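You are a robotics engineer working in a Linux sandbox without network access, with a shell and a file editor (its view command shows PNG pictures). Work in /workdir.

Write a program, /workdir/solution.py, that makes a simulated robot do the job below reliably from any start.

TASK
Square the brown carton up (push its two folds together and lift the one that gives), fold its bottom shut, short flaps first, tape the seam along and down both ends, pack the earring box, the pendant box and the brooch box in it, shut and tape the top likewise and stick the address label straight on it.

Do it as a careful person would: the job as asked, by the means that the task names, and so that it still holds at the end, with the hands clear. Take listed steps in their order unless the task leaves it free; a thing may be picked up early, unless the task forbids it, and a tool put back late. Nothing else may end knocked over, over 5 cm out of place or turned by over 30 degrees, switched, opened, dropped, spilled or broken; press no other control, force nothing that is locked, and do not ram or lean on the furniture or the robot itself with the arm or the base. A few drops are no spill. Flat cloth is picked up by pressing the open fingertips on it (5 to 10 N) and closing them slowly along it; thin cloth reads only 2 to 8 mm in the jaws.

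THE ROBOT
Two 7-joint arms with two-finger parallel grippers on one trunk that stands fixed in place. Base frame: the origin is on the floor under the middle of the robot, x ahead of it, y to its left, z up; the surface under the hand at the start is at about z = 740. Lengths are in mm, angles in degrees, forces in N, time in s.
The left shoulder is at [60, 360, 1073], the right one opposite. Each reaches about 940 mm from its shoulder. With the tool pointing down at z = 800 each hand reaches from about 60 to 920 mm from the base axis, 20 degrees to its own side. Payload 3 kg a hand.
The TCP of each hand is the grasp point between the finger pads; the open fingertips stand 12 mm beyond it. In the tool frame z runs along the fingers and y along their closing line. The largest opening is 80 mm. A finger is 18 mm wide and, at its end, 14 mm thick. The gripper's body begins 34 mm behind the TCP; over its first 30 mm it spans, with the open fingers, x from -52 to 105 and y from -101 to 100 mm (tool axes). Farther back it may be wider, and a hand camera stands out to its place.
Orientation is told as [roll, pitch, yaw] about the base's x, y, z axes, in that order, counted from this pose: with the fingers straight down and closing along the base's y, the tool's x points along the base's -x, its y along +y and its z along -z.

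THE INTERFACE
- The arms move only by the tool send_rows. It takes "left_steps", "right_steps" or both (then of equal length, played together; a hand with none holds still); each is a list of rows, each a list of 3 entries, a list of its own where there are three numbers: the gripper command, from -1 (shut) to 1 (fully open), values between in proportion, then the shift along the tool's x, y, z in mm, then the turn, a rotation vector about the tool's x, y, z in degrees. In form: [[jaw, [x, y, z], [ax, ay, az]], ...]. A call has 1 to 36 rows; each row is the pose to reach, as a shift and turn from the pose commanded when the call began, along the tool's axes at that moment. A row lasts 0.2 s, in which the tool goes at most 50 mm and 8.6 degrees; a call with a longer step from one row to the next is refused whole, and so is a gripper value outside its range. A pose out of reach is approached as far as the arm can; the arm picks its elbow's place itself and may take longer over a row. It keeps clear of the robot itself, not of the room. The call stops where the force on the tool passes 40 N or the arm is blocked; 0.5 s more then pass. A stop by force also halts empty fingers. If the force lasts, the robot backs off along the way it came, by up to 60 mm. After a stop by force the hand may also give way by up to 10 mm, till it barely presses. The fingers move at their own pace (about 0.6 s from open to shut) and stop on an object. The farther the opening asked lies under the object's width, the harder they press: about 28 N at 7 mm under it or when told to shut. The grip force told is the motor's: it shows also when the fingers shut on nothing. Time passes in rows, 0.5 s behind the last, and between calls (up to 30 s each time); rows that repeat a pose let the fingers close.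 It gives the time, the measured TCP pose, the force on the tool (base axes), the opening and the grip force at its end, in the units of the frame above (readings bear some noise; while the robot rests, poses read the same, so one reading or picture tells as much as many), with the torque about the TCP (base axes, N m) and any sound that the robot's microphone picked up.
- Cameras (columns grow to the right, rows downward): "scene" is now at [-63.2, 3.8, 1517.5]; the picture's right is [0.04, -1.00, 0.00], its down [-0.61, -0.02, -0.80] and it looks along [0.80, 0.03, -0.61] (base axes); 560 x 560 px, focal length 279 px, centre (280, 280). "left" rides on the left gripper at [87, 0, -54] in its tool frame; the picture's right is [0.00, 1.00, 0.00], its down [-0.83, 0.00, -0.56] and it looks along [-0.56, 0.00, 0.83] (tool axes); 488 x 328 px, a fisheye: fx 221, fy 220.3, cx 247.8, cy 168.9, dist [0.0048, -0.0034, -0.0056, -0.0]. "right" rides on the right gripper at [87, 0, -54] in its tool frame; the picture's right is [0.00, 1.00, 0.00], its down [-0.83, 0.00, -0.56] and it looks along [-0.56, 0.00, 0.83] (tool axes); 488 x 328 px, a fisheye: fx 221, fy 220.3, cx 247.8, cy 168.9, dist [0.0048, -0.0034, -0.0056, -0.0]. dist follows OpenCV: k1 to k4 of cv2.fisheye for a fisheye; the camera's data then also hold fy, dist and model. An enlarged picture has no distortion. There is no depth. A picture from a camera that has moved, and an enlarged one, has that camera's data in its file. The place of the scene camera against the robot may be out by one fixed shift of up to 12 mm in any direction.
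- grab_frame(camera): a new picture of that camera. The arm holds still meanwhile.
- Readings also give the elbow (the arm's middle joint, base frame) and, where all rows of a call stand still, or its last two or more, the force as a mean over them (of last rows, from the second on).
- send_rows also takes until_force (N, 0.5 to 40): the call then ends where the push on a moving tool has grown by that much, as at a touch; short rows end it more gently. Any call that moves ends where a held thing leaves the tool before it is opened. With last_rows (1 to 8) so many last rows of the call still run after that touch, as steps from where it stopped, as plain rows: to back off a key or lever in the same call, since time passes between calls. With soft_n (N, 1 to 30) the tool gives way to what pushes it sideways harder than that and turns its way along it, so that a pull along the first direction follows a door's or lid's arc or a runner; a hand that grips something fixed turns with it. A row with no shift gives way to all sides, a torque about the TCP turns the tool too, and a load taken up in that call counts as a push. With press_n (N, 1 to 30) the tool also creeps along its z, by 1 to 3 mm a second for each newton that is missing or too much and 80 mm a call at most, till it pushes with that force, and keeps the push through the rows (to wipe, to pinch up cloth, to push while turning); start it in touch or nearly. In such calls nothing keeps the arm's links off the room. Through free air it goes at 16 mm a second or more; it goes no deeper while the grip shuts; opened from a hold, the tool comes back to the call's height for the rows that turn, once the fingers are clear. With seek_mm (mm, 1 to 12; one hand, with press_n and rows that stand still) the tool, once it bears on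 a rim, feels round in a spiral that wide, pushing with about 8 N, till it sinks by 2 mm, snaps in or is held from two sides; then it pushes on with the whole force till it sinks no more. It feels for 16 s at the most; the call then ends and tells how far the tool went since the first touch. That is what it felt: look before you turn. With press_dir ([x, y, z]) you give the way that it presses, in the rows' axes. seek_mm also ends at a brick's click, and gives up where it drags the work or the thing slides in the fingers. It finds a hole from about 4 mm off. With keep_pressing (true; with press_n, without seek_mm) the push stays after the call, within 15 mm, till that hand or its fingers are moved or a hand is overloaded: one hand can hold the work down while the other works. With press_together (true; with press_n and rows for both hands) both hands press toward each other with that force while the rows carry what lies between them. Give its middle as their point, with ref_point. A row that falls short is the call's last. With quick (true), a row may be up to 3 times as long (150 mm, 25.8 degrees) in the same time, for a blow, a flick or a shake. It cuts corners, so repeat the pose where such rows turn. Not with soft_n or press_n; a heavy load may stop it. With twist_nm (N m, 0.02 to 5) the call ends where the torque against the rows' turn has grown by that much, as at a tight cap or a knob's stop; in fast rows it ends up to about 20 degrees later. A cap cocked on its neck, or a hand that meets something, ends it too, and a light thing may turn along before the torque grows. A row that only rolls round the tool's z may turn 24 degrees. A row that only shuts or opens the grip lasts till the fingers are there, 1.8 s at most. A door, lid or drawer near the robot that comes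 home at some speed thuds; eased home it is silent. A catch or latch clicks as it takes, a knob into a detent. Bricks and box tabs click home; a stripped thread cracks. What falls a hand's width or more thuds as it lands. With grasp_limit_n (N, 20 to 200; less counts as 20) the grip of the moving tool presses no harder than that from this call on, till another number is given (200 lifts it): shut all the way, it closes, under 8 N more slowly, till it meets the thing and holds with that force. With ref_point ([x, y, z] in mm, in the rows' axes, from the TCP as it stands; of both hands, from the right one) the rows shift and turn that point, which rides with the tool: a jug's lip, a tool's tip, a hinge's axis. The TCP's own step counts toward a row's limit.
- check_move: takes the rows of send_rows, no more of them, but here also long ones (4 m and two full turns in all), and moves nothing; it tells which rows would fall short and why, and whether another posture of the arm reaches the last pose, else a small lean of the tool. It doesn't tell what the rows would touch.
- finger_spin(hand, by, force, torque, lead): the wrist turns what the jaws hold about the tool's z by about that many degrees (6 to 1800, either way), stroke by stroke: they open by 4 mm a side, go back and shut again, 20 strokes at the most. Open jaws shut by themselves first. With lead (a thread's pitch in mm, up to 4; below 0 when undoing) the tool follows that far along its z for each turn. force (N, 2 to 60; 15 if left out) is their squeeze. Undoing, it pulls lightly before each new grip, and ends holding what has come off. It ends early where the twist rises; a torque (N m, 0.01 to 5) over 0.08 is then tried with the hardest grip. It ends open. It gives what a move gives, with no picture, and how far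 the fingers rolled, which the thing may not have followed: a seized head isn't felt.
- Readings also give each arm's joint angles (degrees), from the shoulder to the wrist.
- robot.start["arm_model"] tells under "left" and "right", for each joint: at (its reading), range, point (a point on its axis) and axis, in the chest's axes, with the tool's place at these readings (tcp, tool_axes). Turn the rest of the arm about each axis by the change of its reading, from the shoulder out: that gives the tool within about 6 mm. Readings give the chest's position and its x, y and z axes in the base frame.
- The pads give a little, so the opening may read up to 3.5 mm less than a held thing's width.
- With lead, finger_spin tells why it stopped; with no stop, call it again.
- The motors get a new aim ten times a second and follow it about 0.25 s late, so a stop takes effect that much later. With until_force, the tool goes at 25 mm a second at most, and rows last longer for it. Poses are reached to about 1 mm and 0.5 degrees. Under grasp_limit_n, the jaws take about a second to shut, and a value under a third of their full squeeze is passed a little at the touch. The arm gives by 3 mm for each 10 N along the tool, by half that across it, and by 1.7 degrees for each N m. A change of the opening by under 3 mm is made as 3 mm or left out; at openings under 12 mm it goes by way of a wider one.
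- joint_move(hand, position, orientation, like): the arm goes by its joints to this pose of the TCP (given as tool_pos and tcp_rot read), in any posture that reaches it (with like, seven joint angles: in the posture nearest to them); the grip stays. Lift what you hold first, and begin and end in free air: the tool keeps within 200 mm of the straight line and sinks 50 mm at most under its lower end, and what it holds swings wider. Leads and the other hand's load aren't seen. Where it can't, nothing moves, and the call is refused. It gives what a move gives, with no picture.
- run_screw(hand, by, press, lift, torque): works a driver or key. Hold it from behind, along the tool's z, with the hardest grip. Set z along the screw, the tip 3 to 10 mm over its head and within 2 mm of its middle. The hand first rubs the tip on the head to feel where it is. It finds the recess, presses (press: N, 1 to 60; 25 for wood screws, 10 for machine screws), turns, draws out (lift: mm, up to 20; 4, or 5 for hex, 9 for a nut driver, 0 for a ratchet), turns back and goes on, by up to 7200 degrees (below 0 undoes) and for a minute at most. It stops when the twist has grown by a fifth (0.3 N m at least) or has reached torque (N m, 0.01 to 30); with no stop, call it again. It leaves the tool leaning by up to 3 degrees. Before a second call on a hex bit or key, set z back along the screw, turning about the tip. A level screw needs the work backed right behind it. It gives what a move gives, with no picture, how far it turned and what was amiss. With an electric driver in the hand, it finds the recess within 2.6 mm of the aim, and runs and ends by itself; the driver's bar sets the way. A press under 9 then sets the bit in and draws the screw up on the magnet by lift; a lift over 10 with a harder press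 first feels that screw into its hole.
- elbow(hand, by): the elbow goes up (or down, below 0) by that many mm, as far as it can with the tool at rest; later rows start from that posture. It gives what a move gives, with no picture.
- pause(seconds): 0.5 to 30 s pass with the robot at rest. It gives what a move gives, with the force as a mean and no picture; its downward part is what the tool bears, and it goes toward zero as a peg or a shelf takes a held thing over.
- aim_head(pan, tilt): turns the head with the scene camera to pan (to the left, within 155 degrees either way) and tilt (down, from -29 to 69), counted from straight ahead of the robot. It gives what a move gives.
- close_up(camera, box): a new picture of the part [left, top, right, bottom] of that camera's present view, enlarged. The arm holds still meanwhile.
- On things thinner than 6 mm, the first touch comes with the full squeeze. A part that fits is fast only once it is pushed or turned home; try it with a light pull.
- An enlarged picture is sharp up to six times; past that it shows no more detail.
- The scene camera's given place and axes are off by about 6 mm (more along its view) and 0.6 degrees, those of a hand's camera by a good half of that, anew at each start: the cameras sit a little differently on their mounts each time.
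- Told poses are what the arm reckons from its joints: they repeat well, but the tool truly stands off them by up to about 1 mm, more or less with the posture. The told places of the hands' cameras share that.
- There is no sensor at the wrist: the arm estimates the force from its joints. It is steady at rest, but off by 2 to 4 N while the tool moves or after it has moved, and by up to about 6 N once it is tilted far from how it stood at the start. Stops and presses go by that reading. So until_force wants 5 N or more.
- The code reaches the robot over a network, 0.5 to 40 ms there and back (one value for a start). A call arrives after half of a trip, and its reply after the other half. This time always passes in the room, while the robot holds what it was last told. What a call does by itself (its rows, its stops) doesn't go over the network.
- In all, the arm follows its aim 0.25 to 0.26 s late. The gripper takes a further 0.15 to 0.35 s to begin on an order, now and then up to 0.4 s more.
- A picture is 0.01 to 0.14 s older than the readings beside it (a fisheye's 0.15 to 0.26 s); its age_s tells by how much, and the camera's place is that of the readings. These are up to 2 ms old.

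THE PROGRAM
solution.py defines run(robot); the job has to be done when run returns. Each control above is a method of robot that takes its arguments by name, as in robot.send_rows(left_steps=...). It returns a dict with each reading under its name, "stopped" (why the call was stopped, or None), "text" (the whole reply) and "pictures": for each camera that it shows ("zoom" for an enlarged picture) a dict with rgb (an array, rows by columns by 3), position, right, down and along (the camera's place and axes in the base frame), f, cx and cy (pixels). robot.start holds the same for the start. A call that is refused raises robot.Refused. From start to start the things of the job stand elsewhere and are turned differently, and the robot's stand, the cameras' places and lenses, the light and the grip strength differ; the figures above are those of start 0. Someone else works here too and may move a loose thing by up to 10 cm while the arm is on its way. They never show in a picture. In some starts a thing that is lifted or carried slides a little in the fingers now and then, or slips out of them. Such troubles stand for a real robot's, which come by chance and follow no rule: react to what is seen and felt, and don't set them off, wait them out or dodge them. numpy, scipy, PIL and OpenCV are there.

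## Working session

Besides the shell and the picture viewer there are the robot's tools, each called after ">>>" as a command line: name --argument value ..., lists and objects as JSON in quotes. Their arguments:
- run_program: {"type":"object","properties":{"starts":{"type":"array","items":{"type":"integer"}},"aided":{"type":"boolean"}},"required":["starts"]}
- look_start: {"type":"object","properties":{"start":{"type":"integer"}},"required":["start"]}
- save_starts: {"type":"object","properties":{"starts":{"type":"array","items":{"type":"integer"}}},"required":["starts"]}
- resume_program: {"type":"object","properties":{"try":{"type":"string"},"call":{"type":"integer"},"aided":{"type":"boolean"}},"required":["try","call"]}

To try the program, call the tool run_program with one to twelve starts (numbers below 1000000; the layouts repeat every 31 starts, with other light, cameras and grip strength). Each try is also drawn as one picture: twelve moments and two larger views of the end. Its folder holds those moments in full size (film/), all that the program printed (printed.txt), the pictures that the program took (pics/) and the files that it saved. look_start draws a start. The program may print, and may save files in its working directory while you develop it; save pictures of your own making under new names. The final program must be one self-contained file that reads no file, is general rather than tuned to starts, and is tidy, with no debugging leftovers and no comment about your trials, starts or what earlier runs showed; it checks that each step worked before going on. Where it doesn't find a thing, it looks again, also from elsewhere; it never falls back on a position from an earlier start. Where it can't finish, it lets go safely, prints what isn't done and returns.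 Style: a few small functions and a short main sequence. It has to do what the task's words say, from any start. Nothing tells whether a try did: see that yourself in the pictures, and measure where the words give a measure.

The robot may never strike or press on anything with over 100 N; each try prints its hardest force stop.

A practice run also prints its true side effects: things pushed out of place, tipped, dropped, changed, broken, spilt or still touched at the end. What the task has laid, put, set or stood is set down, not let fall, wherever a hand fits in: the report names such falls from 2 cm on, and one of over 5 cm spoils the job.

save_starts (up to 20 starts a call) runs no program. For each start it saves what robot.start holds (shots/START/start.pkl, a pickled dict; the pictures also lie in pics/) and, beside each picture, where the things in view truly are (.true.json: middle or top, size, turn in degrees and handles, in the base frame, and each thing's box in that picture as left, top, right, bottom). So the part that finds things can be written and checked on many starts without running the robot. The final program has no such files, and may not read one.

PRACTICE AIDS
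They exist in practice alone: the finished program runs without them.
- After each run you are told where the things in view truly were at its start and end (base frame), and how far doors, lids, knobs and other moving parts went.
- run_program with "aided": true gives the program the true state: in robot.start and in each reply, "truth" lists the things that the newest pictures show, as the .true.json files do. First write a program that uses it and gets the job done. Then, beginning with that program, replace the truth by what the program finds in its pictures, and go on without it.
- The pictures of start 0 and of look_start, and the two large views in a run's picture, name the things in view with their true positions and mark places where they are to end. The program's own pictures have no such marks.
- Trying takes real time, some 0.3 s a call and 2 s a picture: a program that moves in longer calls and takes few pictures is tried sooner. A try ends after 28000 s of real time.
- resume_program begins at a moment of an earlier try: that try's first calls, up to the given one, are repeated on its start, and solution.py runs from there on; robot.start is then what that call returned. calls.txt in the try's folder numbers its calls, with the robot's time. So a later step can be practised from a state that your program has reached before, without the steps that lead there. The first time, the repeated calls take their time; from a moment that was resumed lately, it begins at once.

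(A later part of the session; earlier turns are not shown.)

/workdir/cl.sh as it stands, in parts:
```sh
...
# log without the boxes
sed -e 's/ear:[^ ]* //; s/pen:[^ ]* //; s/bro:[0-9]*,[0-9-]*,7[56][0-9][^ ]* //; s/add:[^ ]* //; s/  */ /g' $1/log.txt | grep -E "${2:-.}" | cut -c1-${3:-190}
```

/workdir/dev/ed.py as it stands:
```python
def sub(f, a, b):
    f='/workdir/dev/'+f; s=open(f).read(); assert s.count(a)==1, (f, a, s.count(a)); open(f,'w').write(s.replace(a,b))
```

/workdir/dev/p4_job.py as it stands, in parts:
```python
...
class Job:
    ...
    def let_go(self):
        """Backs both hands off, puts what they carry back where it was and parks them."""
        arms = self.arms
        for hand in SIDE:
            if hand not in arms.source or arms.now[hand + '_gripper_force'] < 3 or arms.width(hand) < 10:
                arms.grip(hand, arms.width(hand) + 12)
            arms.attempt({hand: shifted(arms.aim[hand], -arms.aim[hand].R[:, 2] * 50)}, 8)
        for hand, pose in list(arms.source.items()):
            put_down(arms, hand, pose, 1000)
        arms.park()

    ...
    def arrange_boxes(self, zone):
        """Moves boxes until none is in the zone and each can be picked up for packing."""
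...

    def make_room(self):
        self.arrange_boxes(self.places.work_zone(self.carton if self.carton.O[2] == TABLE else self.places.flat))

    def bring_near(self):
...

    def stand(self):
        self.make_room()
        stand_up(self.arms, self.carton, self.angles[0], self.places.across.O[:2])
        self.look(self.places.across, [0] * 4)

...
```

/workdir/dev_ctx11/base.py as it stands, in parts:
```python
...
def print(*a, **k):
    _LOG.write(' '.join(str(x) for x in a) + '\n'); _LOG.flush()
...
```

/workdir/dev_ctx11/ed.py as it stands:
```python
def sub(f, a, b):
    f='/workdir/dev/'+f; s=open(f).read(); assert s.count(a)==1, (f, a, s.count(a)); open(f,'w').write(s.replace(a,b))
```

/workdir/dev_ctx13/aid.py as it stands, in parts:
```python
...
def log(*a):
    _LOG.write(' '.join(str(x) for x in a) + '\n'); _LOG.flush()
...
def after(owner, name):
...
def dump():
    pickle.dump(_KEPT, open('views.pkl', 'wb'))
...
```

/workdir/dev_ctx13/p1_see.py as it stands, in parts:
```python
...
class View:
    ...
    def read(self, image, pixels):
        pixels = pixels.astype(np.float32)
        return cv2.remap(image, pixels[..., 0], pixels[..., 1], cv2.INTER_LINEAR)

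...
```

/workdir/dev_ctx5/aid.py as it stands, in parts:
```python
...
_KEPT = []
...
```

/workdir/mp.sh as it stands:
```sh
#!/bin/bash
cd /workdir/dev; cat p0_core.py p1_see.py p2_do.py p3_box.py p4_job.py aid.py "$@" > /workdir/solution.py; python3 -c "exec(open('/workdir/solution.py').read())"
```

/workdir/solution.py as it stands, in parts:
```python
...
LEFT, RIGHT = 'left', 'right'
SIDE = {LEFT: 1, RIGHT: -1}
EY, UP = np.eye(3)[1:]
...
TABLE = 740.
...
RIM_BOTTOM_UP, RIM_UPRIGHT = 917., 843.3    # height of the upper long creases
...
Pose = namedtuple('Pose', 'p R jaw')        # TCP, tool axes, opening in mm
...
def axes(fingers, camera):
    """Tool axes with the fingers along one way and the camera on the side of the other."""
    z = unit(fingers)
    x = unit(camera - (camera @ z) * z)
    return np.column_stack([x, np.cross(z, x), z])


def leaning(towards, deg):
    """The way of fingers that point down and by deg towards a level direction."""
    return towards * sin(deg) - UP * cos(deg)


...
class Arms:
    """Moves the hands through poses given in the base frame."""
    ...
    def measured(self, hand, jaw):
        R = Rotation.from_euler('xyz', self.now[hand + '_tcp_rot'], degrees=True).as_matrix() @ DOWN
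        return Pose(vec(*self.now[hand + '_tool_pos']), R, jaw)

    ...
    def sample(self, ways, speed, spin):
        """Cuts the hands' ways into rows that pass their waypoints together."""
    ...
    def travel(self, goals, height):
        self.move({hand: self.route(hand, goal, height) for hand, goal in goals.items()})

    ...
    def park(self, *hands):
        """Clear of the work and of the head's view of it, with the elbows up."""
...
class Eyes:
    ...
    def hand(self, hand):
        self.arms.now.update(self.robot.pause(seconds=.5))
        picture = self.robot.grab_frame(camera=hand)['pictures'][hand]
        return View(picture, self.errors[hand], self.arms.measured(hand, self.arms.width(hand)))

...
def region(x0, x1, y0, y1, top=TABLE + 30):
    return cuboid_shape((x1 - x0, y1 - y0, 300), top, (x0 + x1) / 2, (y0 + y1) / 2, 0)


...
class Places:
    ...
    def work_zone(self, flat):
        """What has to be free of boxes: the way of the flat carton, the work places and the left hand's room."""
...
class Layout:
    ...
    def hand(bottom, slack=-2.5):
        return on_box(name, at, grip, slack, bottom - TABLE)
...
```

View /workdir/m.png

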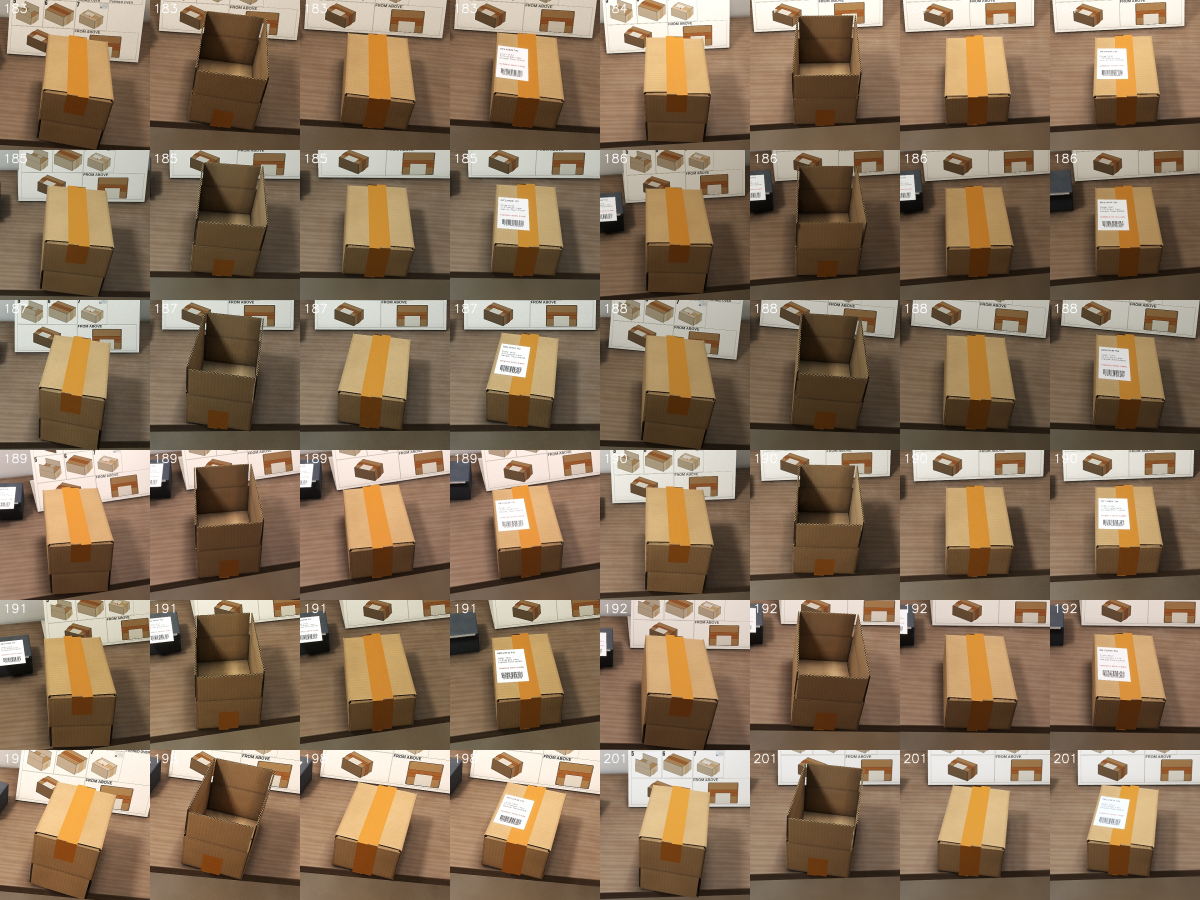

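View /workdir/m1.png

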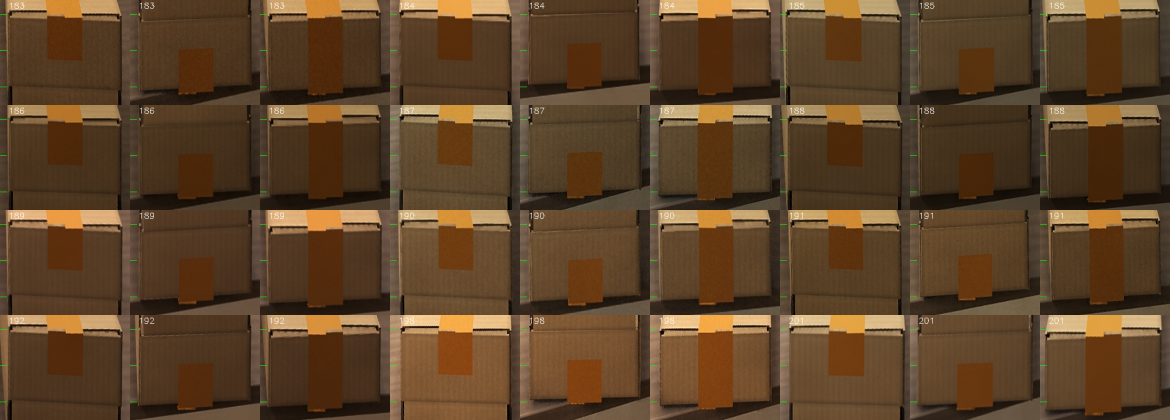

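```bash
cd /workdir && cat jumps.py; python3 jumps.py runs/06[01]_* runs/07[29]_* runs/08[34]_* 2>&1 | cut -c1-170 | tail -70
```

```text
import sys,re,numpy as np
"""things that moved in a step that should not move them"""
OK={'car':'drag_flat raise_fold break_creases stand_up roll_over flip swivel tape_seam'.split(),
    'red':'take tape tape_seam put_down grip hold_long_flaps'.split(),
    'box':'take put_down pack lower_in pull_box grip swivel'.split(),'add':'take_label grip lay_label'.split()}
for d in sys.argv[1:]:
    last={}; out=[]
    for l in open(d+'/log.txt'):
        if not l.startswith('#'): continue
        fn=l.split()[1].split(':')[0]
        its=re.findall(r'(\w{3}):(-?\d+),(-?\d+),(-?\d+)/(-?\d+)/(\d+)',l)
        for i,(n,*v) in enumerate(its):
            v=np.array(v,float)
            if n=='bro': n='car' if (i==0 and not(753<v[2]<758 and v[4] in(0,180)) and (v[4]>=2 or v[2]<753) and not(v[2]>756 and v[4]<30 and v[2]>762)) else 'brooch'
            k=n if n in OK else 'box'
            if n in last and np.linalg.norm(v[:2]-last[n][0][:2])>9 and not (set(last[n][1]+[fn])&set(OK[k])):
                out.append('%s %s %s %s->%s'%(l.split()[0],l.split()[1],n,last[n][0][:4].astype(int),v[:4].astype(int)))
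            last[n]=(v,[])
        for n in last:
            if not any(n[:3]==x[0] or (n=='car' and x[0]=='bro') for x in its): last[n][1].append(fn)
    print(d[5:],*[o.replace('  ',' ').replace('[ ','[') for o in out],sep='\n    ' if out else '')
    #189 lay_gun_down:1 red [487 -310 1065  -7]->[648 -581 1000  10]
    #250 take_box:2 pen [598 261 754 -90]->[590 235 754 -89]
    #317 fold_long_flaps:9 car [631 -254 792 176]->[633 -245 792 176]
    #317 fold_long_flaps:9 ear [635 -168 759  86]->[637 -159 759  86]
    #317 fold_long_flaps:9 pen [634 -168 788  -4]->[637 -159 788  -4]
    #317 fold_long_flaps:9 brooch [635 -168 818 -94]->[637 -159 818 -95]
    #337 bring_gun:7 red [825 -582 769  9]->[814 -273 928 -66]
    #338 bring_gun:8 red [814 -273 928 -66]->[826 -169 942 142]
    #343 let_go:6 car [629 -248 792 176]->[614 -247 792 176]
    #343 let_go:6 ear [632 -161 758  86]->[619 -160 759  85]
    #343 let_go:6 pen [632 -161 787  -4]->[618 -160 787  -5]
    #343 let_go:6 brooch [632 -161 817 -94]->[619 -160 817 -95]
    #344 let_go:6 red [796 -167 984 169]->[792 -216 990 -114]
    #367 bring_gun:7 red [834 -581 783  9]->[796 -289 931 -63]
    #368 bring_gun:8 red [796 -289 931 -63]->[807 -186 943 134]
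    #385 lay_gun_down:1 red [472 -307 991  0]->[649 -582 998  9]
084_start177
    #211 bring_gun:7 red [752 -670 784  10]->[807 -296 931 -65]
    #212 bring_gun:8 red [807 -296 931 -65]->[821 -192 1016 119]
    #229 lay_gun_down:1 red [483 -312 1065  -8]->[648 -670 1000  10]
    #365 bring_gun:7 red [758 -668 783  10]->[811 -294 931 -61]
    #366 bring_gun:8 red [811 -294 931 -61]->[822 -189 943 119]
    #383 lay_gun_down:1 red [488 -315 991  -4]->[648 -668 999  10]
084_start178
    #313 bring_gun:7 red [874 -582 785  -1]->[841 -281 931 -74]
    #314 bring_gun:8 red [841 -281 931 -74]->[868 -179 1016 116]
    #331 lay_gun_down:1 red [518 -252 1068 -11]->[650 -582 1001  -1]
    #481 bring_gun:7 red [875 -580 784  -1]->[840 -282 930 -71]
    #482 bring_gun:8 red [840 -282 930 -71]->[867 -180 941  99]
    #499 lay_gun_down:1 red [518 -257 991  -6]->[651 -580 999  -1]
084_start179
    #184 bring_gun:7 red [752 -521 783  9]->[810 -273 930 -61]
    #185 bring_gun:8 red [810 -273 930 -61]->[824 -168 1015 114]
    #202 lay_gun_down:1 red [487 -285 1065  -2]->[648 -521 1000  9]
    #374 bring_gun:7 red [756 -556 784  13]->[808 -276 931 -66]
    #375 bring_gun:8 red [808 -276 931 -66]->[822 -173 942 131]
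    #392 lay_gun_down:1 red [485 -288 992  0]->[648 -519 1000  10]
084_start180
    #333 raise_fold:15 brooch [624 269 756 90]->[676 -119 774 -87]
    #333 raise_fold:15 brooch [676 -119 774 -87]->[624 269 756 90]
    #336 let_go:6 car [675 -134 742 -87]->[675 -120 742 -87]
    #359 let_go:6 car [678 -124 742 -88]->[675 -68 753 -88]
    #387 stand_up:11 ear [682 225 755 -7]->[683 216 755 -6]
    #432 bring_gun:7 red [770 -522 784  7]->[838 -286 931 -73]
    #433 bring_gun:8 red [838 -286 931 -73]->[868 -186 1017 111]
    #450 lay_gun_down:1 red [517 -253 1066 -14]->[649 -523 1001  7]
    #581 fold_long_flaps:9 car [668 -214 792 167]->[668 -224 792 168]
    #581 fold_long_flaps:9 ear [684 -131 759 -103]->[683 -141 759 -103]
    #581 fold_long_flaps:9 pen [685 -129 788 -14]->[683 -139 787 -13]
    #581 fold_long_flaps:9 brooch [685 -131 818  77]->[683 -141 817  77]
    #601 bring_gun:7 red [775 -522 784  6]->[839 -289 931 -72]
    #602 bring_gun:8 red [839 -289 931 -72]->[866 -188 942 123]
    #619 lay_gun_down:1 red [516 -259 991 -10]->[649 -521 999  6]
084_start181
    #212 bring_gun:7 red [747 -554 784  -1]->[809 -298 931 -67]
    #213 bring_gun:8 red [809 -298 931 -67]->[824 -194 1016 128]
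    #230 lay_gun_down:1 red [485 -310 1066  -5]->[651 -553 1000  -1]
    #263 let_go:6 car [642 -92 793 -7]->[641 -101 816  -7]
    #265 let_go:6 car [640 -100 808  -7]->[638 -117 792  -7]
    #377 bring_gun:7 red [752 -553 783  -1]->[812 -289 931 -64]
    #378 bring_gun:8 red [812 -289 931 -64]->[824 -185 941 127]
    #395 lay_gun_down:1 red [489 -306 991  2]->[652 -552 999  -1]
084_start182
    #184 bring_gun:7 red [740 -617 784  1]->[806 -298 930 -67]
    #185 bring_gun:8 red [806 -298 930 -67]->[823 -195 1016 125]
    #202 lay_gun_down:1 red [483 -302 1066  -5]->[652 -617 1000  1]
    #315 fold_long_flaps:9 car [631 -253 792 175]->[634 -244 792 174]
    #335 bring_gun:7 red [745 -615 784  0]->[813 -290 930 -66]
    #336 bring_gun:8 red [813 -290 930 -66]->[828 -185 942 130]
    #353 lay_gun_down:1 red [490 -302 992  -1]->[652 -615 999  0]
```

```bash
cd /workdir && python3 - <<'EOF'
import re
s=open('jumps.py').read()
s=s.replace("swivel tape_seam'.split()","swivel tape_seam tape_near_end let_go fold_long_flaps'.split()").replace("grip hold_long_flaps'.split()","grip hold_long_flaps bring_gun lay_gun_down let_go hold_gun_aside tape_near_end'.split()").replace("grip swivel'.split()","grip swivel fold_long_flaps let_go raise_fold'.split()").replace("[0][:2])>9","[0][:2])>19")
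open('jumps.py','w').write(s)
EOF
python3 jumps.py runs/06[01]_* runs/07[29]_* runs/08[34]_* 2>&1 | cut -c1-120 | awk '/^[0-9]/{r=$0; next} {print r, $0}' | sed 's/  */ /g' | head -60; grep -B6 -A8 "spread_long_flaps:9.*STOP" runs/084_start181/log.txt | sed 's/ ear:.*//' | cut -c1-200
```

```text
060_start59 #238 take_box:2 ear [585 261 755 180]->[570 220 755 179]
060_start85 #2477 let_go:6 add [834 151 835 -90]->[840 195 836 -101]
061_start102 #581 take_box:2 pen [595 260 754 -90]->[622 263 754 -90]
061_start107 #262 tape:12 car [640 -173 917 140]->[603 -294 895 169]
061_start116 #176 break_creases:16 ear [693 42 755 153]->[672 39 755 151]
061_start116 #219 stand_up:11 ear [672 47 755 154]->[673 24 755 154]
061_start116 #319 flip:11 ear [673 35 755 154]->[667 9 756 154]
061_start95 #252 take_box:2 ear [587 260 755 0]->[583 235 755 0]
061_start96 #254 spread_long_flaps:10 car [639 -114 792 -5]->[636 -139 792 -5]
061_start97 #371 let_go:6 add [843 134 826 -90]->[800 134 841 -91]
061_start97 #374 park:3 add [800 134 841 -90]->[483 468 984 -30]
061_start97 #379 looks:6 add [489 467 984 -89]->[550 111 1003 -65]
061_start97 #382 park:3 add [550 111 1003 -65]->[489 467 984 -81]
061_start97 #383 looks:6 add [489 467 984 -81]->[629 234 1003 0]
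061_start97 #386 park:3 add [629 234 1003 0]->[488 476 985 0]
061_start99 #299 take_box:2 brooch [726 210 756 0]->[703 202 756 1]
072_start103 #273 take_box:2 pen [646 234 754 -28]->[642 175 754 -28]
072_start112 #42 take_box:2 ear [712 117 755 -134]->[742 86 755 -134]
083_start164 #477 stand_up:11 ear [655 160 755 -180]->[655 136 760 -180]
083_start171 #366 take:3 car [669 -91 792 -92]->[644 -79 806 -108]
084_start175 #178 stand_up:11 ear [621 176 755 40]->[619 154 760 41]
084_start176 #250 take_box:2 pen [598 261 754 -90]->[590 235 754 -89]
#255 roll_over:11 lF[-1 0 0]w16 rF[1 1 2]w16 Lw=88 bro:641,-97,792/-7/90
#256 park:3 lF[0 2 0]w80 rF[-1 -1 0]w80 Lw=88 bro:641,-97,792/-7/90
   see #257 s standing [ 635 -173   -7    3   -1    0    1] 0.67,0.70,0.73 err [ 3.5 -0.3  0.1]
== #257 open_wide t=515 01:52:09
#258 spread_long_flaps:7 lF[-2 -1 1]w57 rF[1 -1 0]w56 Lw=88 bro:641,-97,792/-7/90
#259 spread_long_flaps:8 lF[-1 0 0]w57 rF[0 0 1]w56 Bt=-2 Ft=-2 Lw=88 bro:642,-98,793/-7/90
#260 spread_long_flaps:9 lF[-1 -2 2]w58 rF[0 3 3]w57 Bt=-33 Ft=-26 Lw=88 bro:642,-92,792/-7/90
TROUBLE a move was stopped: stopped in row 11 (right hand): the force on the tool passed its limit at 40 N (the readings are from after the stop); the commanded pose is now the measured one lF[-1 -2 2
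#262 grip:5 lF[-1 -1 -1]w70 rF[0 3 4]w56 Bt=-33 Ft=-22 Lw=88 bro:642,-92,793/-7/90
#263 let_go:6 lF[-1 1 0]w70 rF[0 0 0]w56 Bt=-15 Ft=-9 Lw=88 bro:641,-101,816/-7/99
#264 grip:5 lF[-1 2 0]w70 rF[0 0 0]w68 Bt=-15 Ft=-9 Lw=88 bro:640,-100,808/-7/96
#265 let_go:6 lF[-1 1 0]w70 rF[-1 0 0]w68 Bt=-15 Ft=-9 Lw=88 bro:638,-117,792/-7/90
#266 park:3 lF[0 2 -1]w80 rF[-1 0 0]w80 Bt=-15 Lw=88 bro:638,-117,792/-7/90
#267 park:3 lF[0 2 -1]w80 rF[-1 0 0]w80 Bt=-15 Lw=88 bro:638,-117,792/-7/90
   see #268 s standing [ 632 -193   -7  -12   -1  -12    2] 0.57,0.68,0.68 err [ 3.5 -0.2  0.1]
```

```bash
cd /workdir && for r in 084_start175 083_start164 084_start180; do echo $r; grep -h "table Table" runs/$r/log.txt; grep -B4 -A4 "stand_up:11" runs/$r/log.txt | sed 's/ add:.*//; s/ pen:[^ ]*//' | cut -c1-170; done; for d in runs/08[34]_*; do echo -n "$(grep -h "table Table" $d/log.txt | sed 's/.*\[//' | awk '{print $2}') $(sed -n '/== .* stand /,/stand_up:10/p' $d/log.txt | grep -m1 'stand_up:10' | grep -o 'bro:[^ ]*' | head -1 | cut -d, -f2) | "; done
```

```text
084_start175
   table Table(front=534, left=312) [ 624.  -176.8  740. ]
   see #176 s pendant box [592 262   0]  err [-1.2  1.2  0.4]
   see #176 s brooch box [682 264   0]  err [-1.8  1.6  0.3]
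   plan [0, 0, 0]
#177 stand_up:10 lF[0 -3 10]w17 rF[-2 4 2]w16 Lw=80 bro:627,-100,742/-90/0 ear:621,176,755/40/0 bro:684,262,756/180/0
#178 stand_up:11 lF[-2 0 4]w17 rF[-1 4 3]w16 Lw=80 bro:627,-100,742/-90/0 ear:619,154,760/41/11 bro:684,262,756/180/0
#179 stand_up:12 lF[-5 11 10]w17 rF[1 -10  3]w16 Lw=89 bro:628,-100,742/-90/0 ear:618,164,755/42/1 bro:684,262,756/180/0
#180 roll_over:8 lF[-2 12 3]w17 rF[-1 -10  3]w16 Lw=90 bro:569,-177,902/-90/89 ear:618,164,755/42/0 bro:684,262,756/180/0
#181 roll_over:9 lF[-1 13 5]w17 rF[-1 -10  3]w16 Lw=90 bro:569,-177,873/-90/89 ear:618,164,755/42/0 bro:684,262,756/180/0
#182 roll_over:10 lF[-2 -3 3]w17 rF[0 5 2]w16 Lw=89 bro:567,-177,866/-89/90 ear:618,164,755/42/0 bro:684,262,756/180/0
083_start164
   table Table(front=534, left=310) [ 624.  -165.9  740. ]
   see #475 s pendant box [595 260   0]  err [ 0.2 -0.2 -0.1]
   see #475 s brooch box [584 160  90]  err [0.1 0.4 0.3]
   plan [0, 0, 0]
#476 stand_up:10 lF[2 2 10]w16 rF[0 -3 -2]w16 Lw=77 bro:625,-96,742/-90/0 ear:655,160,755/-180/1 bro:583,161,756/90/0
#477 stand_up:11 lF[0 4 5]w16 rF[-1 -3 -4]w16 Lw=77 bro:625,-96,742/-90/0 ear:655,136,760/-180/12 bro:581,160,756/88/0
#478 stand_up:12 lF[0 16 9]w16 rF[-2 -19 -2]w16 Lw=89 bro:626,-95,742/-90/0 ear:655,152,755/-179/0 bro:581,160,756/88/0
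#479 roll_over:8 lF[1 16 1]w16 rF[-2 -17 -1]w16 Lw=90 bro:569,-165,902/-91/90 ear:654,152,755/-179/0 bro:581,160,756/88/0
#480 roll_over:9 lF[-1 16 1]w16 rF[-1 -17 -2]w16 Lw=90 bro:569,-165,874/-90/89 ear:654,152,755/-179/0 bro:581,160,756/88/0
#481 roll_over:10 lF[0 3 1]w16 rF[0 -2 -2]w16 Lw=89 bro:567,-164,866/-90/90 ear:654,152,755/-179/0 bro:581,160,756/88/0
084_start180
   table Table(front=584, left=410) [ 674.  -136.8  740. ]
   see #385 s pendant box [690 337   2]  err [ 2.3 -0.5  0.5]
   see #385 s brooch box [626 269  90]  err [ 2.1  0.4 -0.1]
   plan [0, 0, 0]
#386 stand_up:10 lF[-4 1 9]w16 rF[2 -1 2]w16 Lw=79 bro:676,-42,742/-88/0 ear:682,225,755/-7/0 bro:624,269,756/90/0
#387 stand_up:11 lF[-2 2 0]w16 rF[0 0 -1]w16 Lw=79 bro:676,-42,742/-88/0 ear:683,216,755/-6/0 bro:624,269,756/90/0
#388 stand_up:12 lF[-3 14 3]w16 rF[-2 -16  4]w16 Lw=90 bro:677,-43,742/-88/0 ear:683,216,755/-6/0 bro:624,269,756/90/0
#389 roll_over:8 lF[-3 15 1]w16 rF[0 -13  2]w16 Lw=90 bro:619,-139,901/-89/89 ear:683,216,755/-6/0 bro:624,269,756/90/0
#390 roll_over:9 lF[-3 16 0]w16 rF[1 -13  0]w16 Lw=90 bro:619,-139,873/-89/89 ear:683,216,755/-6/0 bro:624,269,756/90/0
#391 roll_over:10 lF[-2 2 0]w16 rF[1 0 2]w16 Lw=89 bro:617,-138,866/-88/90 ear:683,216,755/-6/0 bro:624,269,756/90/0
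-176.8 -173 | -175.2 -154 | -151.9 -148 | -174.4 -175 | -175.2 -172 | -175.2 -169 | -165.9 -96 | -88.5 -83 | -176. -172 | -152.2 -134 | -176.8 -177 | -176. -176 | -176. -173 | -140.8 -121 | -176. -156 | -126. -122 | -176.8 -100 | -176. -172 | -176.8 -174 | -136.8 -116 | -151.7 -146 | -136.8 -42 | -176. -173 | -174.4 -155 | 
```

```bash
cd /workdir && cat dev/e42.py | head -30; for r in 084_start175 084_start180 083_start164 083_start168; do echo $r; grep -B4 -A1 -E "(break_creases|raise_fold).*STOP" runs/$r/log.txt | sed 's/ ear:.*STOP/ STOP/; s/ ear:.*//' | cut -c1-150; done; grep -n -v "send_rows\|close_up\|check_move\|pause\|grab" runs/085_start186/calls.txt | head
```

```text
def setup(robot):
    _R[0] = r = Counted(robot)
    r.start = {**robot.pause(seconds=.5), 'pictures': robot.grab_frame(camera='scene')['pictures']}
    job = Job(r); arms, eyes = job.arms, job.eyes
    for e, v in zip(eyes.errors.values(), ([-4.1, 4.9, -3.8, -0.3, 0.3, 0.1], [0.3, 4.0, -3.3, -0.0, -0.1, 0.1], [-3.3, 2.4, -4.0, 0.3, -0.2, -0.2])): e[:] = v
    eyes.table = Table(535, 310)
    job.carton = place(635, -176, -5, RIM_BOTTOM_UP); job.angles = [45, 90, 44, 90]
    job.look()
    return job, arms, eyes, r
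def run(robot):
    job, arms, eyes, r = setup(robot)
    _bring = bring_gun; drops = list(DROPS)
    def bring(arms, carton):
        if not drops: raise Failed('done')
        got = []
        mv = arms.move; arms.move = lambda ways, *a, **k: got.extend([ways[RIGHT]] if isinstance(ways[RIGHT], Pose) else ways[RIGHT])
        _bring(arms, carton); arms.move = mv
        path = arms.sample({RIGHT: got}, 35, 6)[RIGHT]; n = int(drops.pop(0) * len(path))
        arms.move({RIGHT: path[:n]}, 35.1, 6.1); at = arms.aim[RIGHT].p
        arms.grip(RIGHT, 40); job.let_go()
        eyes.head(vec(740, -300, TABLE), 400); _KEPT[-1]['tag'] = 'dropped'
        t = truth(r.last).get('red tape gun')
        print('DROP', n, len(path), at, np.sum(np.linalg.norm(np.diff([p.p for p in path[:n]], axis=0), axis=1)).round(), t and (t['centre'], t['yaw'], t.get('tilt')))
        raise Stopped('dropped')
    globals()['bring_gun'] = bring
    try: job.do(job.tape)
    except Failed as e: print(e)
    finally: dump()
084_start175
   see #144 s lying [ 628 -174  -90   26] 0.81 err [0.6 0.6 0.6]
== #144 square_up t=213 01:45:26
#145 break_creases:19 lF[1 0 0]w80 rF[-1 3 2]w16 Lw=25 bro:627,-175,742/-91/0
#146 break_creases:20 lF[-2 6 7]w80 rF[0 -7 6]w15 Lw=26 bro:628,-168,742/-91/0
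#147 break_creases:21 lF[-2 0 2]w80 rF[0 2 4]w33 Lw=86 bro:628,-181,743/-90/0 STOP stopped in row 21 (left hand): the force on the tool passed its lim
TROUBLE a move was stopped: stopped in row 21 (left hand): the force on the tool passed its limit at 40 N (the readings are from after the stop); the 
084_start180
   plan [0, 0, 0]
#330 raise_fold:12 lF[0 0 0]w80 rF[2 -2 2]w79 Lw=2 bro:672,-134,742/-87/0
#331 raise_fold:13 lF[0 0 1]w80 rF[0 -2 4]w79 Lw=2 bro:672,-134,742/-87/0
#332 raise_fold:14 lF[-3 24 6]w80 rF[3 -26  1]w79 Lw=2 bro:675,-134,742/-87/0
#333 raise_fold:15 lF[-2 2 2]w80 rF[1 -3 1]w79 Lw=2 bro:676,-119,774/-87/17 STOP stopped in row 24 (right hand): the force on the tool passed its limi
TROUBLE a move was stopped: stopped in row 24 (right hand): the force on the tool passed its limit at 40 N (the readings are from after the stop); the
--
== #352 square_up t=417 01:50:35
#353 break_creases:19 lF[-1 1 0]w80 rF[1 0 0]w16 Lw=26 bro:676,-121,742/-88/0
#354 break_creases:20 lF[-2 1 1]w80 rF[-1 -1 1]w16 Lw=25 bro:676,-121,742/-88/0
#355 break_creases:21 lF[-3 6 -2]w80 rF[1 -6 6]w34 Lw=82 bro:678,-125,745/-88/1
#356 break_creases:22 lF[-2 4 2]w80 rF[1 -2 1]w36 Lw=82 bro:677,-124,742/-88/0 STOP stopped in row 4 (left hand): the force on the tool passed its lim
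TROUBLE a move was stopped: stopped in row 4 (left hand): the force on the tool passed its limit at 40 N (the readings are from after the stop); the c
083_start164
== #442 square_up t=328 23:45:29
#443 break_creases:19 lF[1 1 1]w80 rF[-1 -2 -1]w17 Lw=26 bro:624,-166,742/-90/0
#444 break_creases:20 lF[0 2 3]w80 rF[0 -4 -3]w17 Lw=24 bro:624,-165,742/-90/0
#445 break_creases:21 lF[1 10 -1]w80 rF[-2 -11  8]w33 Lw=81 bro:626,-168,745/-90/2
#446 break_creases:22 lF[0 5 2]w80 rF[-1 -5 -2]w36 Lw=81 bro:626,-166,742/-90/0 STOP stopped in row 4 (left hand): the force on the tool passed its li
TROUBLE a move was stopped: stopped in row 4 (left hand): the force on the tool passed its limit at 40 N (the readings are from after the stop); the c
083_start168
#123 raise_fold:12 lF[0 -1 -1]w78 rF[0 0 0]w80 Lw=2 bro:625,-153,742/-90/0
#124 raise_fold:13 lF[1 1 -1]w78 rF[1 -1 -1]w80 Lw=2 bro:625,-153,742/-90/0
#125 raise_fold:14 lF[-2 26 5]w78 rF[1 -27 -1]w80 Lw=2 bro:627,-152,742/-91/0
#127 raise_fold:15 lF[0 5 6]w80 rF[0 -6 1]w80 Lw=78 bro:626,-152,747/-90/3
#128 raise_fold:16 lF[0 -1 -2]w80 rF[0 0 -2]w80 Lw=24 bro:626,-154,745/-91/2 STOP stopped in row 21 (left hand): the force on the tool passed its limi
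TROUBLE a move was stopped: stopped in row 21 (left hand): the force on the tool passed its limit at 40 N (the readings are from after the stop); the 
68:68 99.8 s joint_move
103:103 208.0 s joint_move
123:123 256.9 s joint_move
200:200 483.9 s joint_move
201:201 487.9 s joint_move
304:304 765.0 s joint_move
352:352 897.1 s joint_move
```

```bash
cd /workdir && cat > /tmp/e.py <<'EOF'
exec(open('/workdir/dev/ed.py').read())
sub('p4_job.py', '''        for hand in SIDE:
            if hand not in arms.source''', '''        for hand in (RIGHT, LEFT):      # the left one is what holds the carton still
            if hand not in arms.source''')
sub('p4_job.py', '''    def make_room(self):
        self.arrange_boxes(self.places.work_zone(self.carton if self.carton.O[2] == TABLE else self.places.flat))
''', '''    def make_room(self, *more):
        flat = self.carton if self.carton.O[2] == TABLE else self.places.flat
        self.arrange_boxes(np.vstack([self.places.work_zone(flat), *more]))
''')
sub('p4_job.py', '''    def stand(self):
        self.make_room()
''', '''    def stand(self):
        x, y, _ = self.carton.O
        self.make_room(region(x - 35, x + 35, y, y + 245))      # under the left hand, wherever the carton has slid
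''')
EOF
python3 /tmp/e.py
cat > dev/e43.py <<'EOF'

# dev: after the job, look at the far end of the carton
_J = []
after(Job, '__init__')(lambda r, j, *a: _J.append(j))
_run2 = run
def run(robot):
    _run2(robot)
    j = _J[0]; O, X, Y = j.carton
    if O[2] != RIM_UPRIGHT: return
    try:
        j.arms.travel({RIGHT: Pose(O + X * 125 - Y * 40 + UP * 70, axes(leaning(X, 8), X), 80)}, 1000)
    except Failed as e: log('far', e)
    j.eyes.hand(RIGHT); _KEPT[-1]['far'] = (tuple(j.carton)); j.arms.park(); dump()
EOF
cat > dev/e44.py <<'EOF'

# dev: stops injected at random moves
import random
_T = [('raise_fold', 15, .6), ('raise_fold', 16, .5), ('break_creases', 6, .9), ('break_creases', 7, .9), ('break_creases', 15, .5),
      ('fold_short_flaps', 10, .7), ('spread_long_flaps', 9, .5), ('fold_long_flaps', 9, .7), ('swivel', 15, .5), ('tape_seam', 6, .8)]
_PICK = random.sample(_T[:5], 1) + random.sample(_T[5:], 2); _SKIP = {t[0]: random.randint(0, 1) * (t[0] in ('fold_short_flaps', 'fold_long_flaps', 'swivel', 'tape_seam')) for t in _PICK}
_attempt = Arms.attempt
def attempt(arms, ways, speed=35, spin=6, **o):
    fr = sys._getframe(1)
    while fr.f_code.co_name in ('move', 'shift', 'travel', 'g', 'attempt'): fr = fr.f_back
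    for t in _PICK:
        if t[:2] == (fr.f_code.co_name, fr.f_lineno - fr.f_code.co_firstlineno):
            if _SKIP[t[0]]: _SKIP[t[0]] -= 1; break
            _PICK.remove(t)
            paths = arms.sample({h: [w] if isinstance(w, Pose) else list(w) for h, w in ways.items()}, speed, spin)
            r = _attempt(arms, {h: p[:max(1, int(len(p) * t[2]))] for h, p in paths.items()}, 40, 8)
            for h in ways: arms.aim[h] = arms.measured(h, arms.aim[h].jaw)
            return r or 'INJECTED %s:%d' % t[:2]
    return _attempt(arms, ways, speed, spin, **o)
Arms.attempt = attempt
EOF
./mp.sh e43.py e44.py; python3 - <<'EOF'
L=open('/workdir/solution.py').read().split('\n')
for f,n in [('raise_fold', 15), ('raise_fold', 16), ('break_creases', 6), ('break_creases', 7), ('break_creases', 15),('fold_short_flaps', 10), ('spread_long_flaps', 9), ('fold_long_flaps', 9), ('swivel', 15), ('tape_seam', 6),('tape_near_end',11)]:
    i=next(k for k,l in enumerate(L) if l.startswith('def '+f+'(')); print(f,n,L[i+n][:90])
EOF
```

```text
raise_fold 15     arms.move(both(hands(a, np.interp(a, [8, 20, 40, 80], [13, 7, 3, 2])) for a in range(4
raise_fold 16     arms.move({RIGHT: [hands(a, -1)[1] for a in range(68, 19, -8)]}, 10)
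break_creases 6     arms.move(both((stop(a, 4), straddle(a, np.interp(a, [30, 80], [1, 3]))) for a in rang
break_creases 7     arms.move({LEFT: stop(86), RIGHT: straddle(86, 4)}, 4)
break_creases 15         arms.move({RIGHT: straddle(a, np.interp(a, [95, 135], [press, 2]))}, 8, 4)
fold_short_flaps 10     arms.move(both(hands(a) for a in [*range(0, 161, 10), furthest, furthest]), 5, 4)
spread_long_flaps 9     arms.move(both(hands(a) for a in range(0, 101, 10)), 6)
fold_long_flaps 9     arms.move(both(hands(a) for a in [*np.arange(-spread, 91, 10), 98]), 6)
swivel 15     arms.move({LEFT: way}, 10)
tape_seam 6     arms.move({RIGHT: [gun(107, 22, -1), gun(102, 22, 1), gun(98, 14, 3), gun(90, 11, 3), 
tape_near_end 11     arms.move({RIGHT: [gun(-118, -35, 60), gun(-112, -35, 38)]}, 4, 3)
```

>>> run_program --starts '[193,194,195,196,197,199,200,202,203,204,205,206]' --aided true

```text
start 193: the program ran to its end; ended at 1291 s after 573 calls; force stops 6, the hardest at 51 N; side effects: post label is still touched; picture: runs/086_start193/film.png
truly, at the start (base frame, mm): brown carton middle [715.0, -220.0, 742.0], turned -90.0 degrees; earring box middle [597.0, 0.0, 755.0], turned -44.0 degrees; brown carton inside top [670.0, -220.0, 818.0], turned -90.0 degrees; pendant box middle [584.0, 166.0, 754.0], turned -99.0 degrees; brooch box middle [735.0, 62.0, 756.0], turned -167.0 degrees; address label middle [840.0, 35.0, 815.0], turned -90.0 degrees; brown carton front bottom flap middle [626.0, -220.0, 742.0], turned to 0.0 degrees (shut 90.0, open 0.0); brown carton left bottom flap middle [630.0, -185.0, 748.0], turned to 0.0 degrees (shut 90.0, open 0.0); brown carton back bottom flap middle [626.0, -370.0, 751.0], turned to 0.0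 degrees (shut 90.0, open 0.0); brown carton left wall middle [715.0, -185.0, 748.0], turned to 2.0 degrees (shut 90.0, open 0.0); brown carton back wall middle [715.0, -370.0, 751.0], turned to 178.0 degrees (shut 90.0, open 0.0); label feeder middle [866.0, 35.0, 777.0], turned -90.0 degrees; brown carton left top flap middle [800.0, -185.0, 748.0], turned to 0.0 degrees (shut 90.0, open 0.0); brown carton front top flap middle [804.0, -220.0, 742.0], turned to 0.0 degrees (shut 90.0, open 0.0); brown carton back top flap middle [804.0, -370.0, 751.0], turned to 0.0 degrees (shut 90.0, open 0.0)
truly, at the end (base frame, mm): brown carton middle [622.0, -257.0, 793.0], turned 173.0 degrees; brown carton inside top [631.0, -181.0, 748.0], turned 173.0 degrees; brooch box middle [631.0, -169.0, 817.0], turned -96.0 degrees; address label middle [485.0, 460.0, 985.0], turned 0.0 degrees; brown carton front top flap middle [626.0, -219.0, 843.0], turned to 90.2 degrees (shut 90.0, open 0.0); brown carton right top flap middle [556.0, -171.0, 839.0], turned to 89.9 degrees (shut 90.0, open 0.0); brown carton right wall middle [518.0, -167.0, 792.0], turned to 88.6 degrees (shut 90.0, open 0.0); red tape gun middle [758.0, -617.0, 769.0], turned 9.0 degrees; brown carton front bottom flap middle [626.0, -219.0, 742.0], turned to 89.9 degrees (shut 90.0, open 0.0); brown carton back top flap middle [632.0, -142.0, 843.0], turned to 90.1 degrees (shut 90.0, open 0.0)
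truly, parts that move: brown carton front bottom flap turns from 90 (shut) to 0 (open) degrees: 0 at the start, -0.3 to 90.3 on the way, 89.9 at the end; brown carton left bottom flap turns from 90 (shut) to 0 (open) degrees: 0 at the start, 0 to 163.2 on the way, 89.7 at the end; brown carton back bottom flap turns from 90 (shut) to 0 (open) degrees: 0 at the start, 0 to 90.3 on the way, 89.9 at the end; brown carton left wall turns from 90 (shut) to 0 (open) degrees: 2 at the start, 2 to 135 on the way, 88.6 at the end; brown carton back wall turns from 90 (shut) to 0 (open) degrees: 178 at the start, 45 to 178 on the way, 91.4 at the end; brown carton left top flap turns from 90 (shut) to 0 (open) degrees: 0 at the start, 0 to 162.4 on the way, 89.9 at the end; brown carton front top flap turns from 90 (shut) to 0 (open) degrees: 0 at the start, -94.7 to 90.3 on the way, 90.2 at the end; brown carton back top flap turns from 90 (shut) to 0 (open) degrees: 0 at the start, -96.7 to 90.3 on the way, 90.1 at the end
Stopped because a move was stopped: stopped in row 4 (left hand): the force on the tool passed its limit at 51 N (the readings are from after the stop); the commanded pose is now the measured one. Not done: stick the label on, put the tape gun back

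start 194: the program ran to its end; ended at 1103 s after 477 calls; force stops 0; side effects: none; picture: runs/086_start194/film.png
truly, at the start (base frame, mm): brown carton middle [743.0, -186.0, 742.0], turned -96.0 degrees; earring box middle [611.0, 24.0, 755.0], turned 179.0 degrees; brown carton inside top [699.0, -181.0, 818.0], turned -96.0 degrees; pendant box middle [630.0, 181.0, 754.0], turned 76.0 degrees; brooch box middle [747.0, 81.0, 756.0], turned 140.0 degrees; address label middle [869.0, 86.0, 815.0], turned -76.0 degrees; brown carton back bottom flap middle [639.0, -326.0, 751.0], turned to 0.0 degrees (shut 90.0, open 0.0); brown carton back wall middle [728.0, -335.0, 751.0], turned to 178.0 degrees (shut 90.0, open 0.0); brown carton front bottom flap middle [655.0, -177.0, 742.0], turned to 0.0 degrees (shut 90.0, open 0.0); brown carton left bottom flap middle [663.0, -142.0, 748.0], turned to 0.0 degrees (shut 90.0, open 0.0); brown carton back top flap middle [816.0, -344.0, 751.0], turned to 0.0 degrees (shut 90.0, open 0.0); brown carton left wall middle [747.0, -151.0, 748.0], turned to 2.0 degrees (shut 90.0, open 0.0); brown carton front top flap middle [832.0, -195.0, 742.0], turned to 0.0 degrees (shut 90.0, open 0.0); brown carton left top flap middle [832.0, -160.0, 748.0], turned to 0.0 degrees (shut 90.0, open 0.0); red tape gun middle [769.0, -549.0, 769.0], turned 4.0 degrees; carton leaflet middle [1006.0, -214.0, 873.0], turned -91.0 degrees
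truly, at the end (base frame, mm): brown carton middle [635.0, -257.0, 792.0], turned 176.0 degrees; brooch box middle [639.0, -173.0, 817.0], turned 85.0 degrees; address label middle [634.0, -145.0, 845.0], turned -95.0 degrees; brown carton front top flap middle [638.0, -219.0, 843.0], turned to 90.2 degrees (shut 90.0, open 0.0); brown carton right top flap middle [565.0, -173.0, 839.0], turned to 90.0 degrees (shut 90.0, open 0.0); brown carton right wall middle [526.0, -172.0, 792.0], turned to 88.1 degrees (shut 90.0, open 0.0); red tape gun middle [779.0, -547.0, 769.0], turned 4.0 degrees; brown carton left top flap middle [711.0, -186.0, 839.0], turned to 90.0 degrees (shut 90.0, open 0.0); brown carton back top flap middle [638.0, -141.0, 843.0], turned to 90.3 degrees (shut 90.0, open 0.0); brown carton front bottom flap middle [638.0, -219.0, 742.0], turned to 90.0 degrees (shut 90.0, open 0.0)
truly, parts that move: brown carton back bottom flap turns from 90 (shut) to 0 (open) degrees: 0 at the start, -0.1 to 90.3 on the way, 90 at the end; brown carton back wall turns from 90 (shut) to 0 (open) degrees: 178 at the start, 45 to 178 on the way, 91.9 at the end; brown carton front bottom flap turns from 90 (shut) to 0 (open) degrees: 0 at the start, -0.2 to 90.3 on the way, 90 at the end; brown carton left bottom flap turns from 90 (shut) to 0 (open) degrees: 0 at the start, 0 to 167.1 on the way, 89.7 at the end; brown carton back top flap turns from 90 (shut) to 0 (open) degrees: 0 at the start, -94.9 to 90.3 on the way, 90.3 at the end; brown carton left wall turns from 90 (shut) to 0 (open) degrees: 2 at the start, 2 to 135 on the way, 88.1 at the end; brown carton front top flap turns from 90 (shut) to 0 (open) degrees: 0 at the start, -95.6 to 90.4 on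 the way, 90.2 at the end; brown carton left top flap turns from 90 (shut) to 0 (open) degrees: 0 at the start, 0 to 166.8 on the way, 90 at the end
The carton is packed, taped and labelled.

start 195: the program ran to its end; ended at 1266 s after 779 calls; force stops 0; side effects: none; picture: runs/086_start195/film.png
truly, at the start (base frame, mm): brown carton middle [739.0, -160.0, 742.0], turned -114.0 degrees; earring box middle [632.0, 47.0, 755.0], turned -144.0 degrees; brown carton inside top [699.0, -141.0, 818.0], turned -114.0 degrees; pendant box middle [631.0, 229.0, 754.0], turned -140.0 degrees; brooch box middle [729.0, 51.0, 756.0], turned -166.0 degrees; address label middle [747.0, 199.0, 815.0], turned -79.0 degrees; label feeder middle [772.0, 203.0, 777.0], turned -79.0 degrees; brown carton back bottom flap middle [597.0, -260.0, 751.0], turned to 0.0 degrees (shut 90.0, open 0.0); brown carton back wall middle [678.0, -296.0, 751.0], turned to 178.0 degrees (shut 90.0, open 0.0); brown carton front bottom flap middle [658.0, -123.0, 742.0], turned to 0.0 degrees (shut 90.0, open 0.0); brown carton back top flap middle [759.0, -333.0, 751.0], turned to 0.0 degrees (shut 90.0, open 0.0); brown carton left bottom flap middle [676.0, -93.0, 748.0], turned to 0.0 degrees (shut 90.0, open 0.0); brown carton left wall middle [754.0, -128.0, 748.0], turned to 2.0 degrees (shut 90.0, open 0.0); brown carton front top flap middle [820.0, -196.0, 742.0], turned to 0.0 degrees (shut 90.0, open 0.0); brown carton left top flap middle [831.0, -163.0, 748.0], turned to 0.0 degrees (shut 90.0, open 0.0)
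truly, at the end (base frame, mm): brown carton middle [636.0, -236.0, 792.0], turned 176.0 degrees; brooch box middle [640.0, -152.0, 817.0], turned 86.0 degrees; address label middle [641.0, -125.0, 846.0], turned -94.0 degrees; brown carton front top flap middle [639.0, -198.0, 843.0], turned to 90.2 degrees (shut 90.0, open 0.0); brown carton right top flap middle [566.0, -153.0, 839.0], turned to 90.0 degrees (shut 90.0, open 0.0); brown carton right wall middle [527.0, -151.0, 792.0], turned to 88.1 degrees (shut 90.0, open 0.0); red tape gun middle [811.0, -548.0, 769.0], turned -4.0 degrees
truly, parts that move: brown carton back bottom flap turns from 90 (shut) to 0 (open) degrees: 0 at the start, 0 to 90.3 on the way, 90 at the end; brown carton back wall turns from 90 (shut) to 0 (open) degrees: 178 at the start, 45.1 to 178 on the way, 91.9 at the end; brown carton front bottom flap turns from 90 (shut) to 0 (open) degrees: 0 at the start, 0 to 90.3 on the way, 90 at the end; brown carton back top flap turns from 90 (shut) to 0 (open) degrees: 0 at the start, -97 to 90.3 on the way, 90.3 at the end; brown carton left bottom flap turns from 90 (shut) to 0 (open) degrees: 0 at the start, 0 to 166.1 on the way, 89.7 at the end; brown carton left wall turns from 90 (shut) to 0 (open) degrees: 2 at the start, 2 to 134.9 on the way, 88.1 at the end; brown carton front top flap turns from 90 (shut) to 0 (open) degrees: 0 at the start, -95.5 to 90.3 on the way, 90.2 at the end; brown carton left top flap turns from 90 (shut) to 0 (open) degrees: 0 at the start, 0 to 163 on the way, 90 at the end
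The carton is packed, taped and labelled.

start 196: the program ran to its end; ended at 1151 s after 480 calls; force stops 0; side effects: none; picture: runs/086_start196/film.png
truly, at the start (base frame, mm): brown carton middle [685.0, -142.0, 742.0], turned -77.0 degrees; earring box middle [770.0, 171.0, 755.0], turned -7.0 degrees; brown carton inside top [642.0, -152.0, 818.0], turned -77.0 degrees; pendant box middle [646.0, 234.0, 754.0], turned -28.0 degrees; brooch box middle [732.0, 32.0, 756.0], turned -172.0 degrees; address label middle [894.0, 125.0, 815.0], turned -110.0 degrees; brown carton back bottom flap middle [633.0, -308.0, 751.0], turned to 0.0 degrees (shut 90.0, open 0.0); brown carton front bottom flap middle [598.0, -162.0, 742.0], turned to 0.0 degrees (shut 90.0, open 0.0); brown carton left bottom flap middle [594.0, -127.0, 748.0], turned to 0.0 degrees (shut 90.0, open 0.0); brown carton back wall middle [719.0, -288.0, 751.0], turned to 178.0 degrees (shut 90.0, open 0.0); brown carton left wall middle [677.0, -107.0, 748.0], turned to 2.0 degrees (shut 90.0, open 0.0); brown carton back top flap middle [806.0, -267.0, 751.0], turned to 0.0 degrees (shut 90.0, open 0.0); red tape gun middle [776.0, -456.0, 769.0], turned 10.0 degrees; label feeder middle [918.0, 116.0, 777.0], turned -110.0 degrees; brown carton front top flap middle [771.0, -121.0, 742.0], turned to 0.0 degrees (shut 90.0, open 0.0); brown carton left top flap middle [760.0, -88.0, 748.0], turned to 0.0 degrees (shut 90.0, open 0.0)
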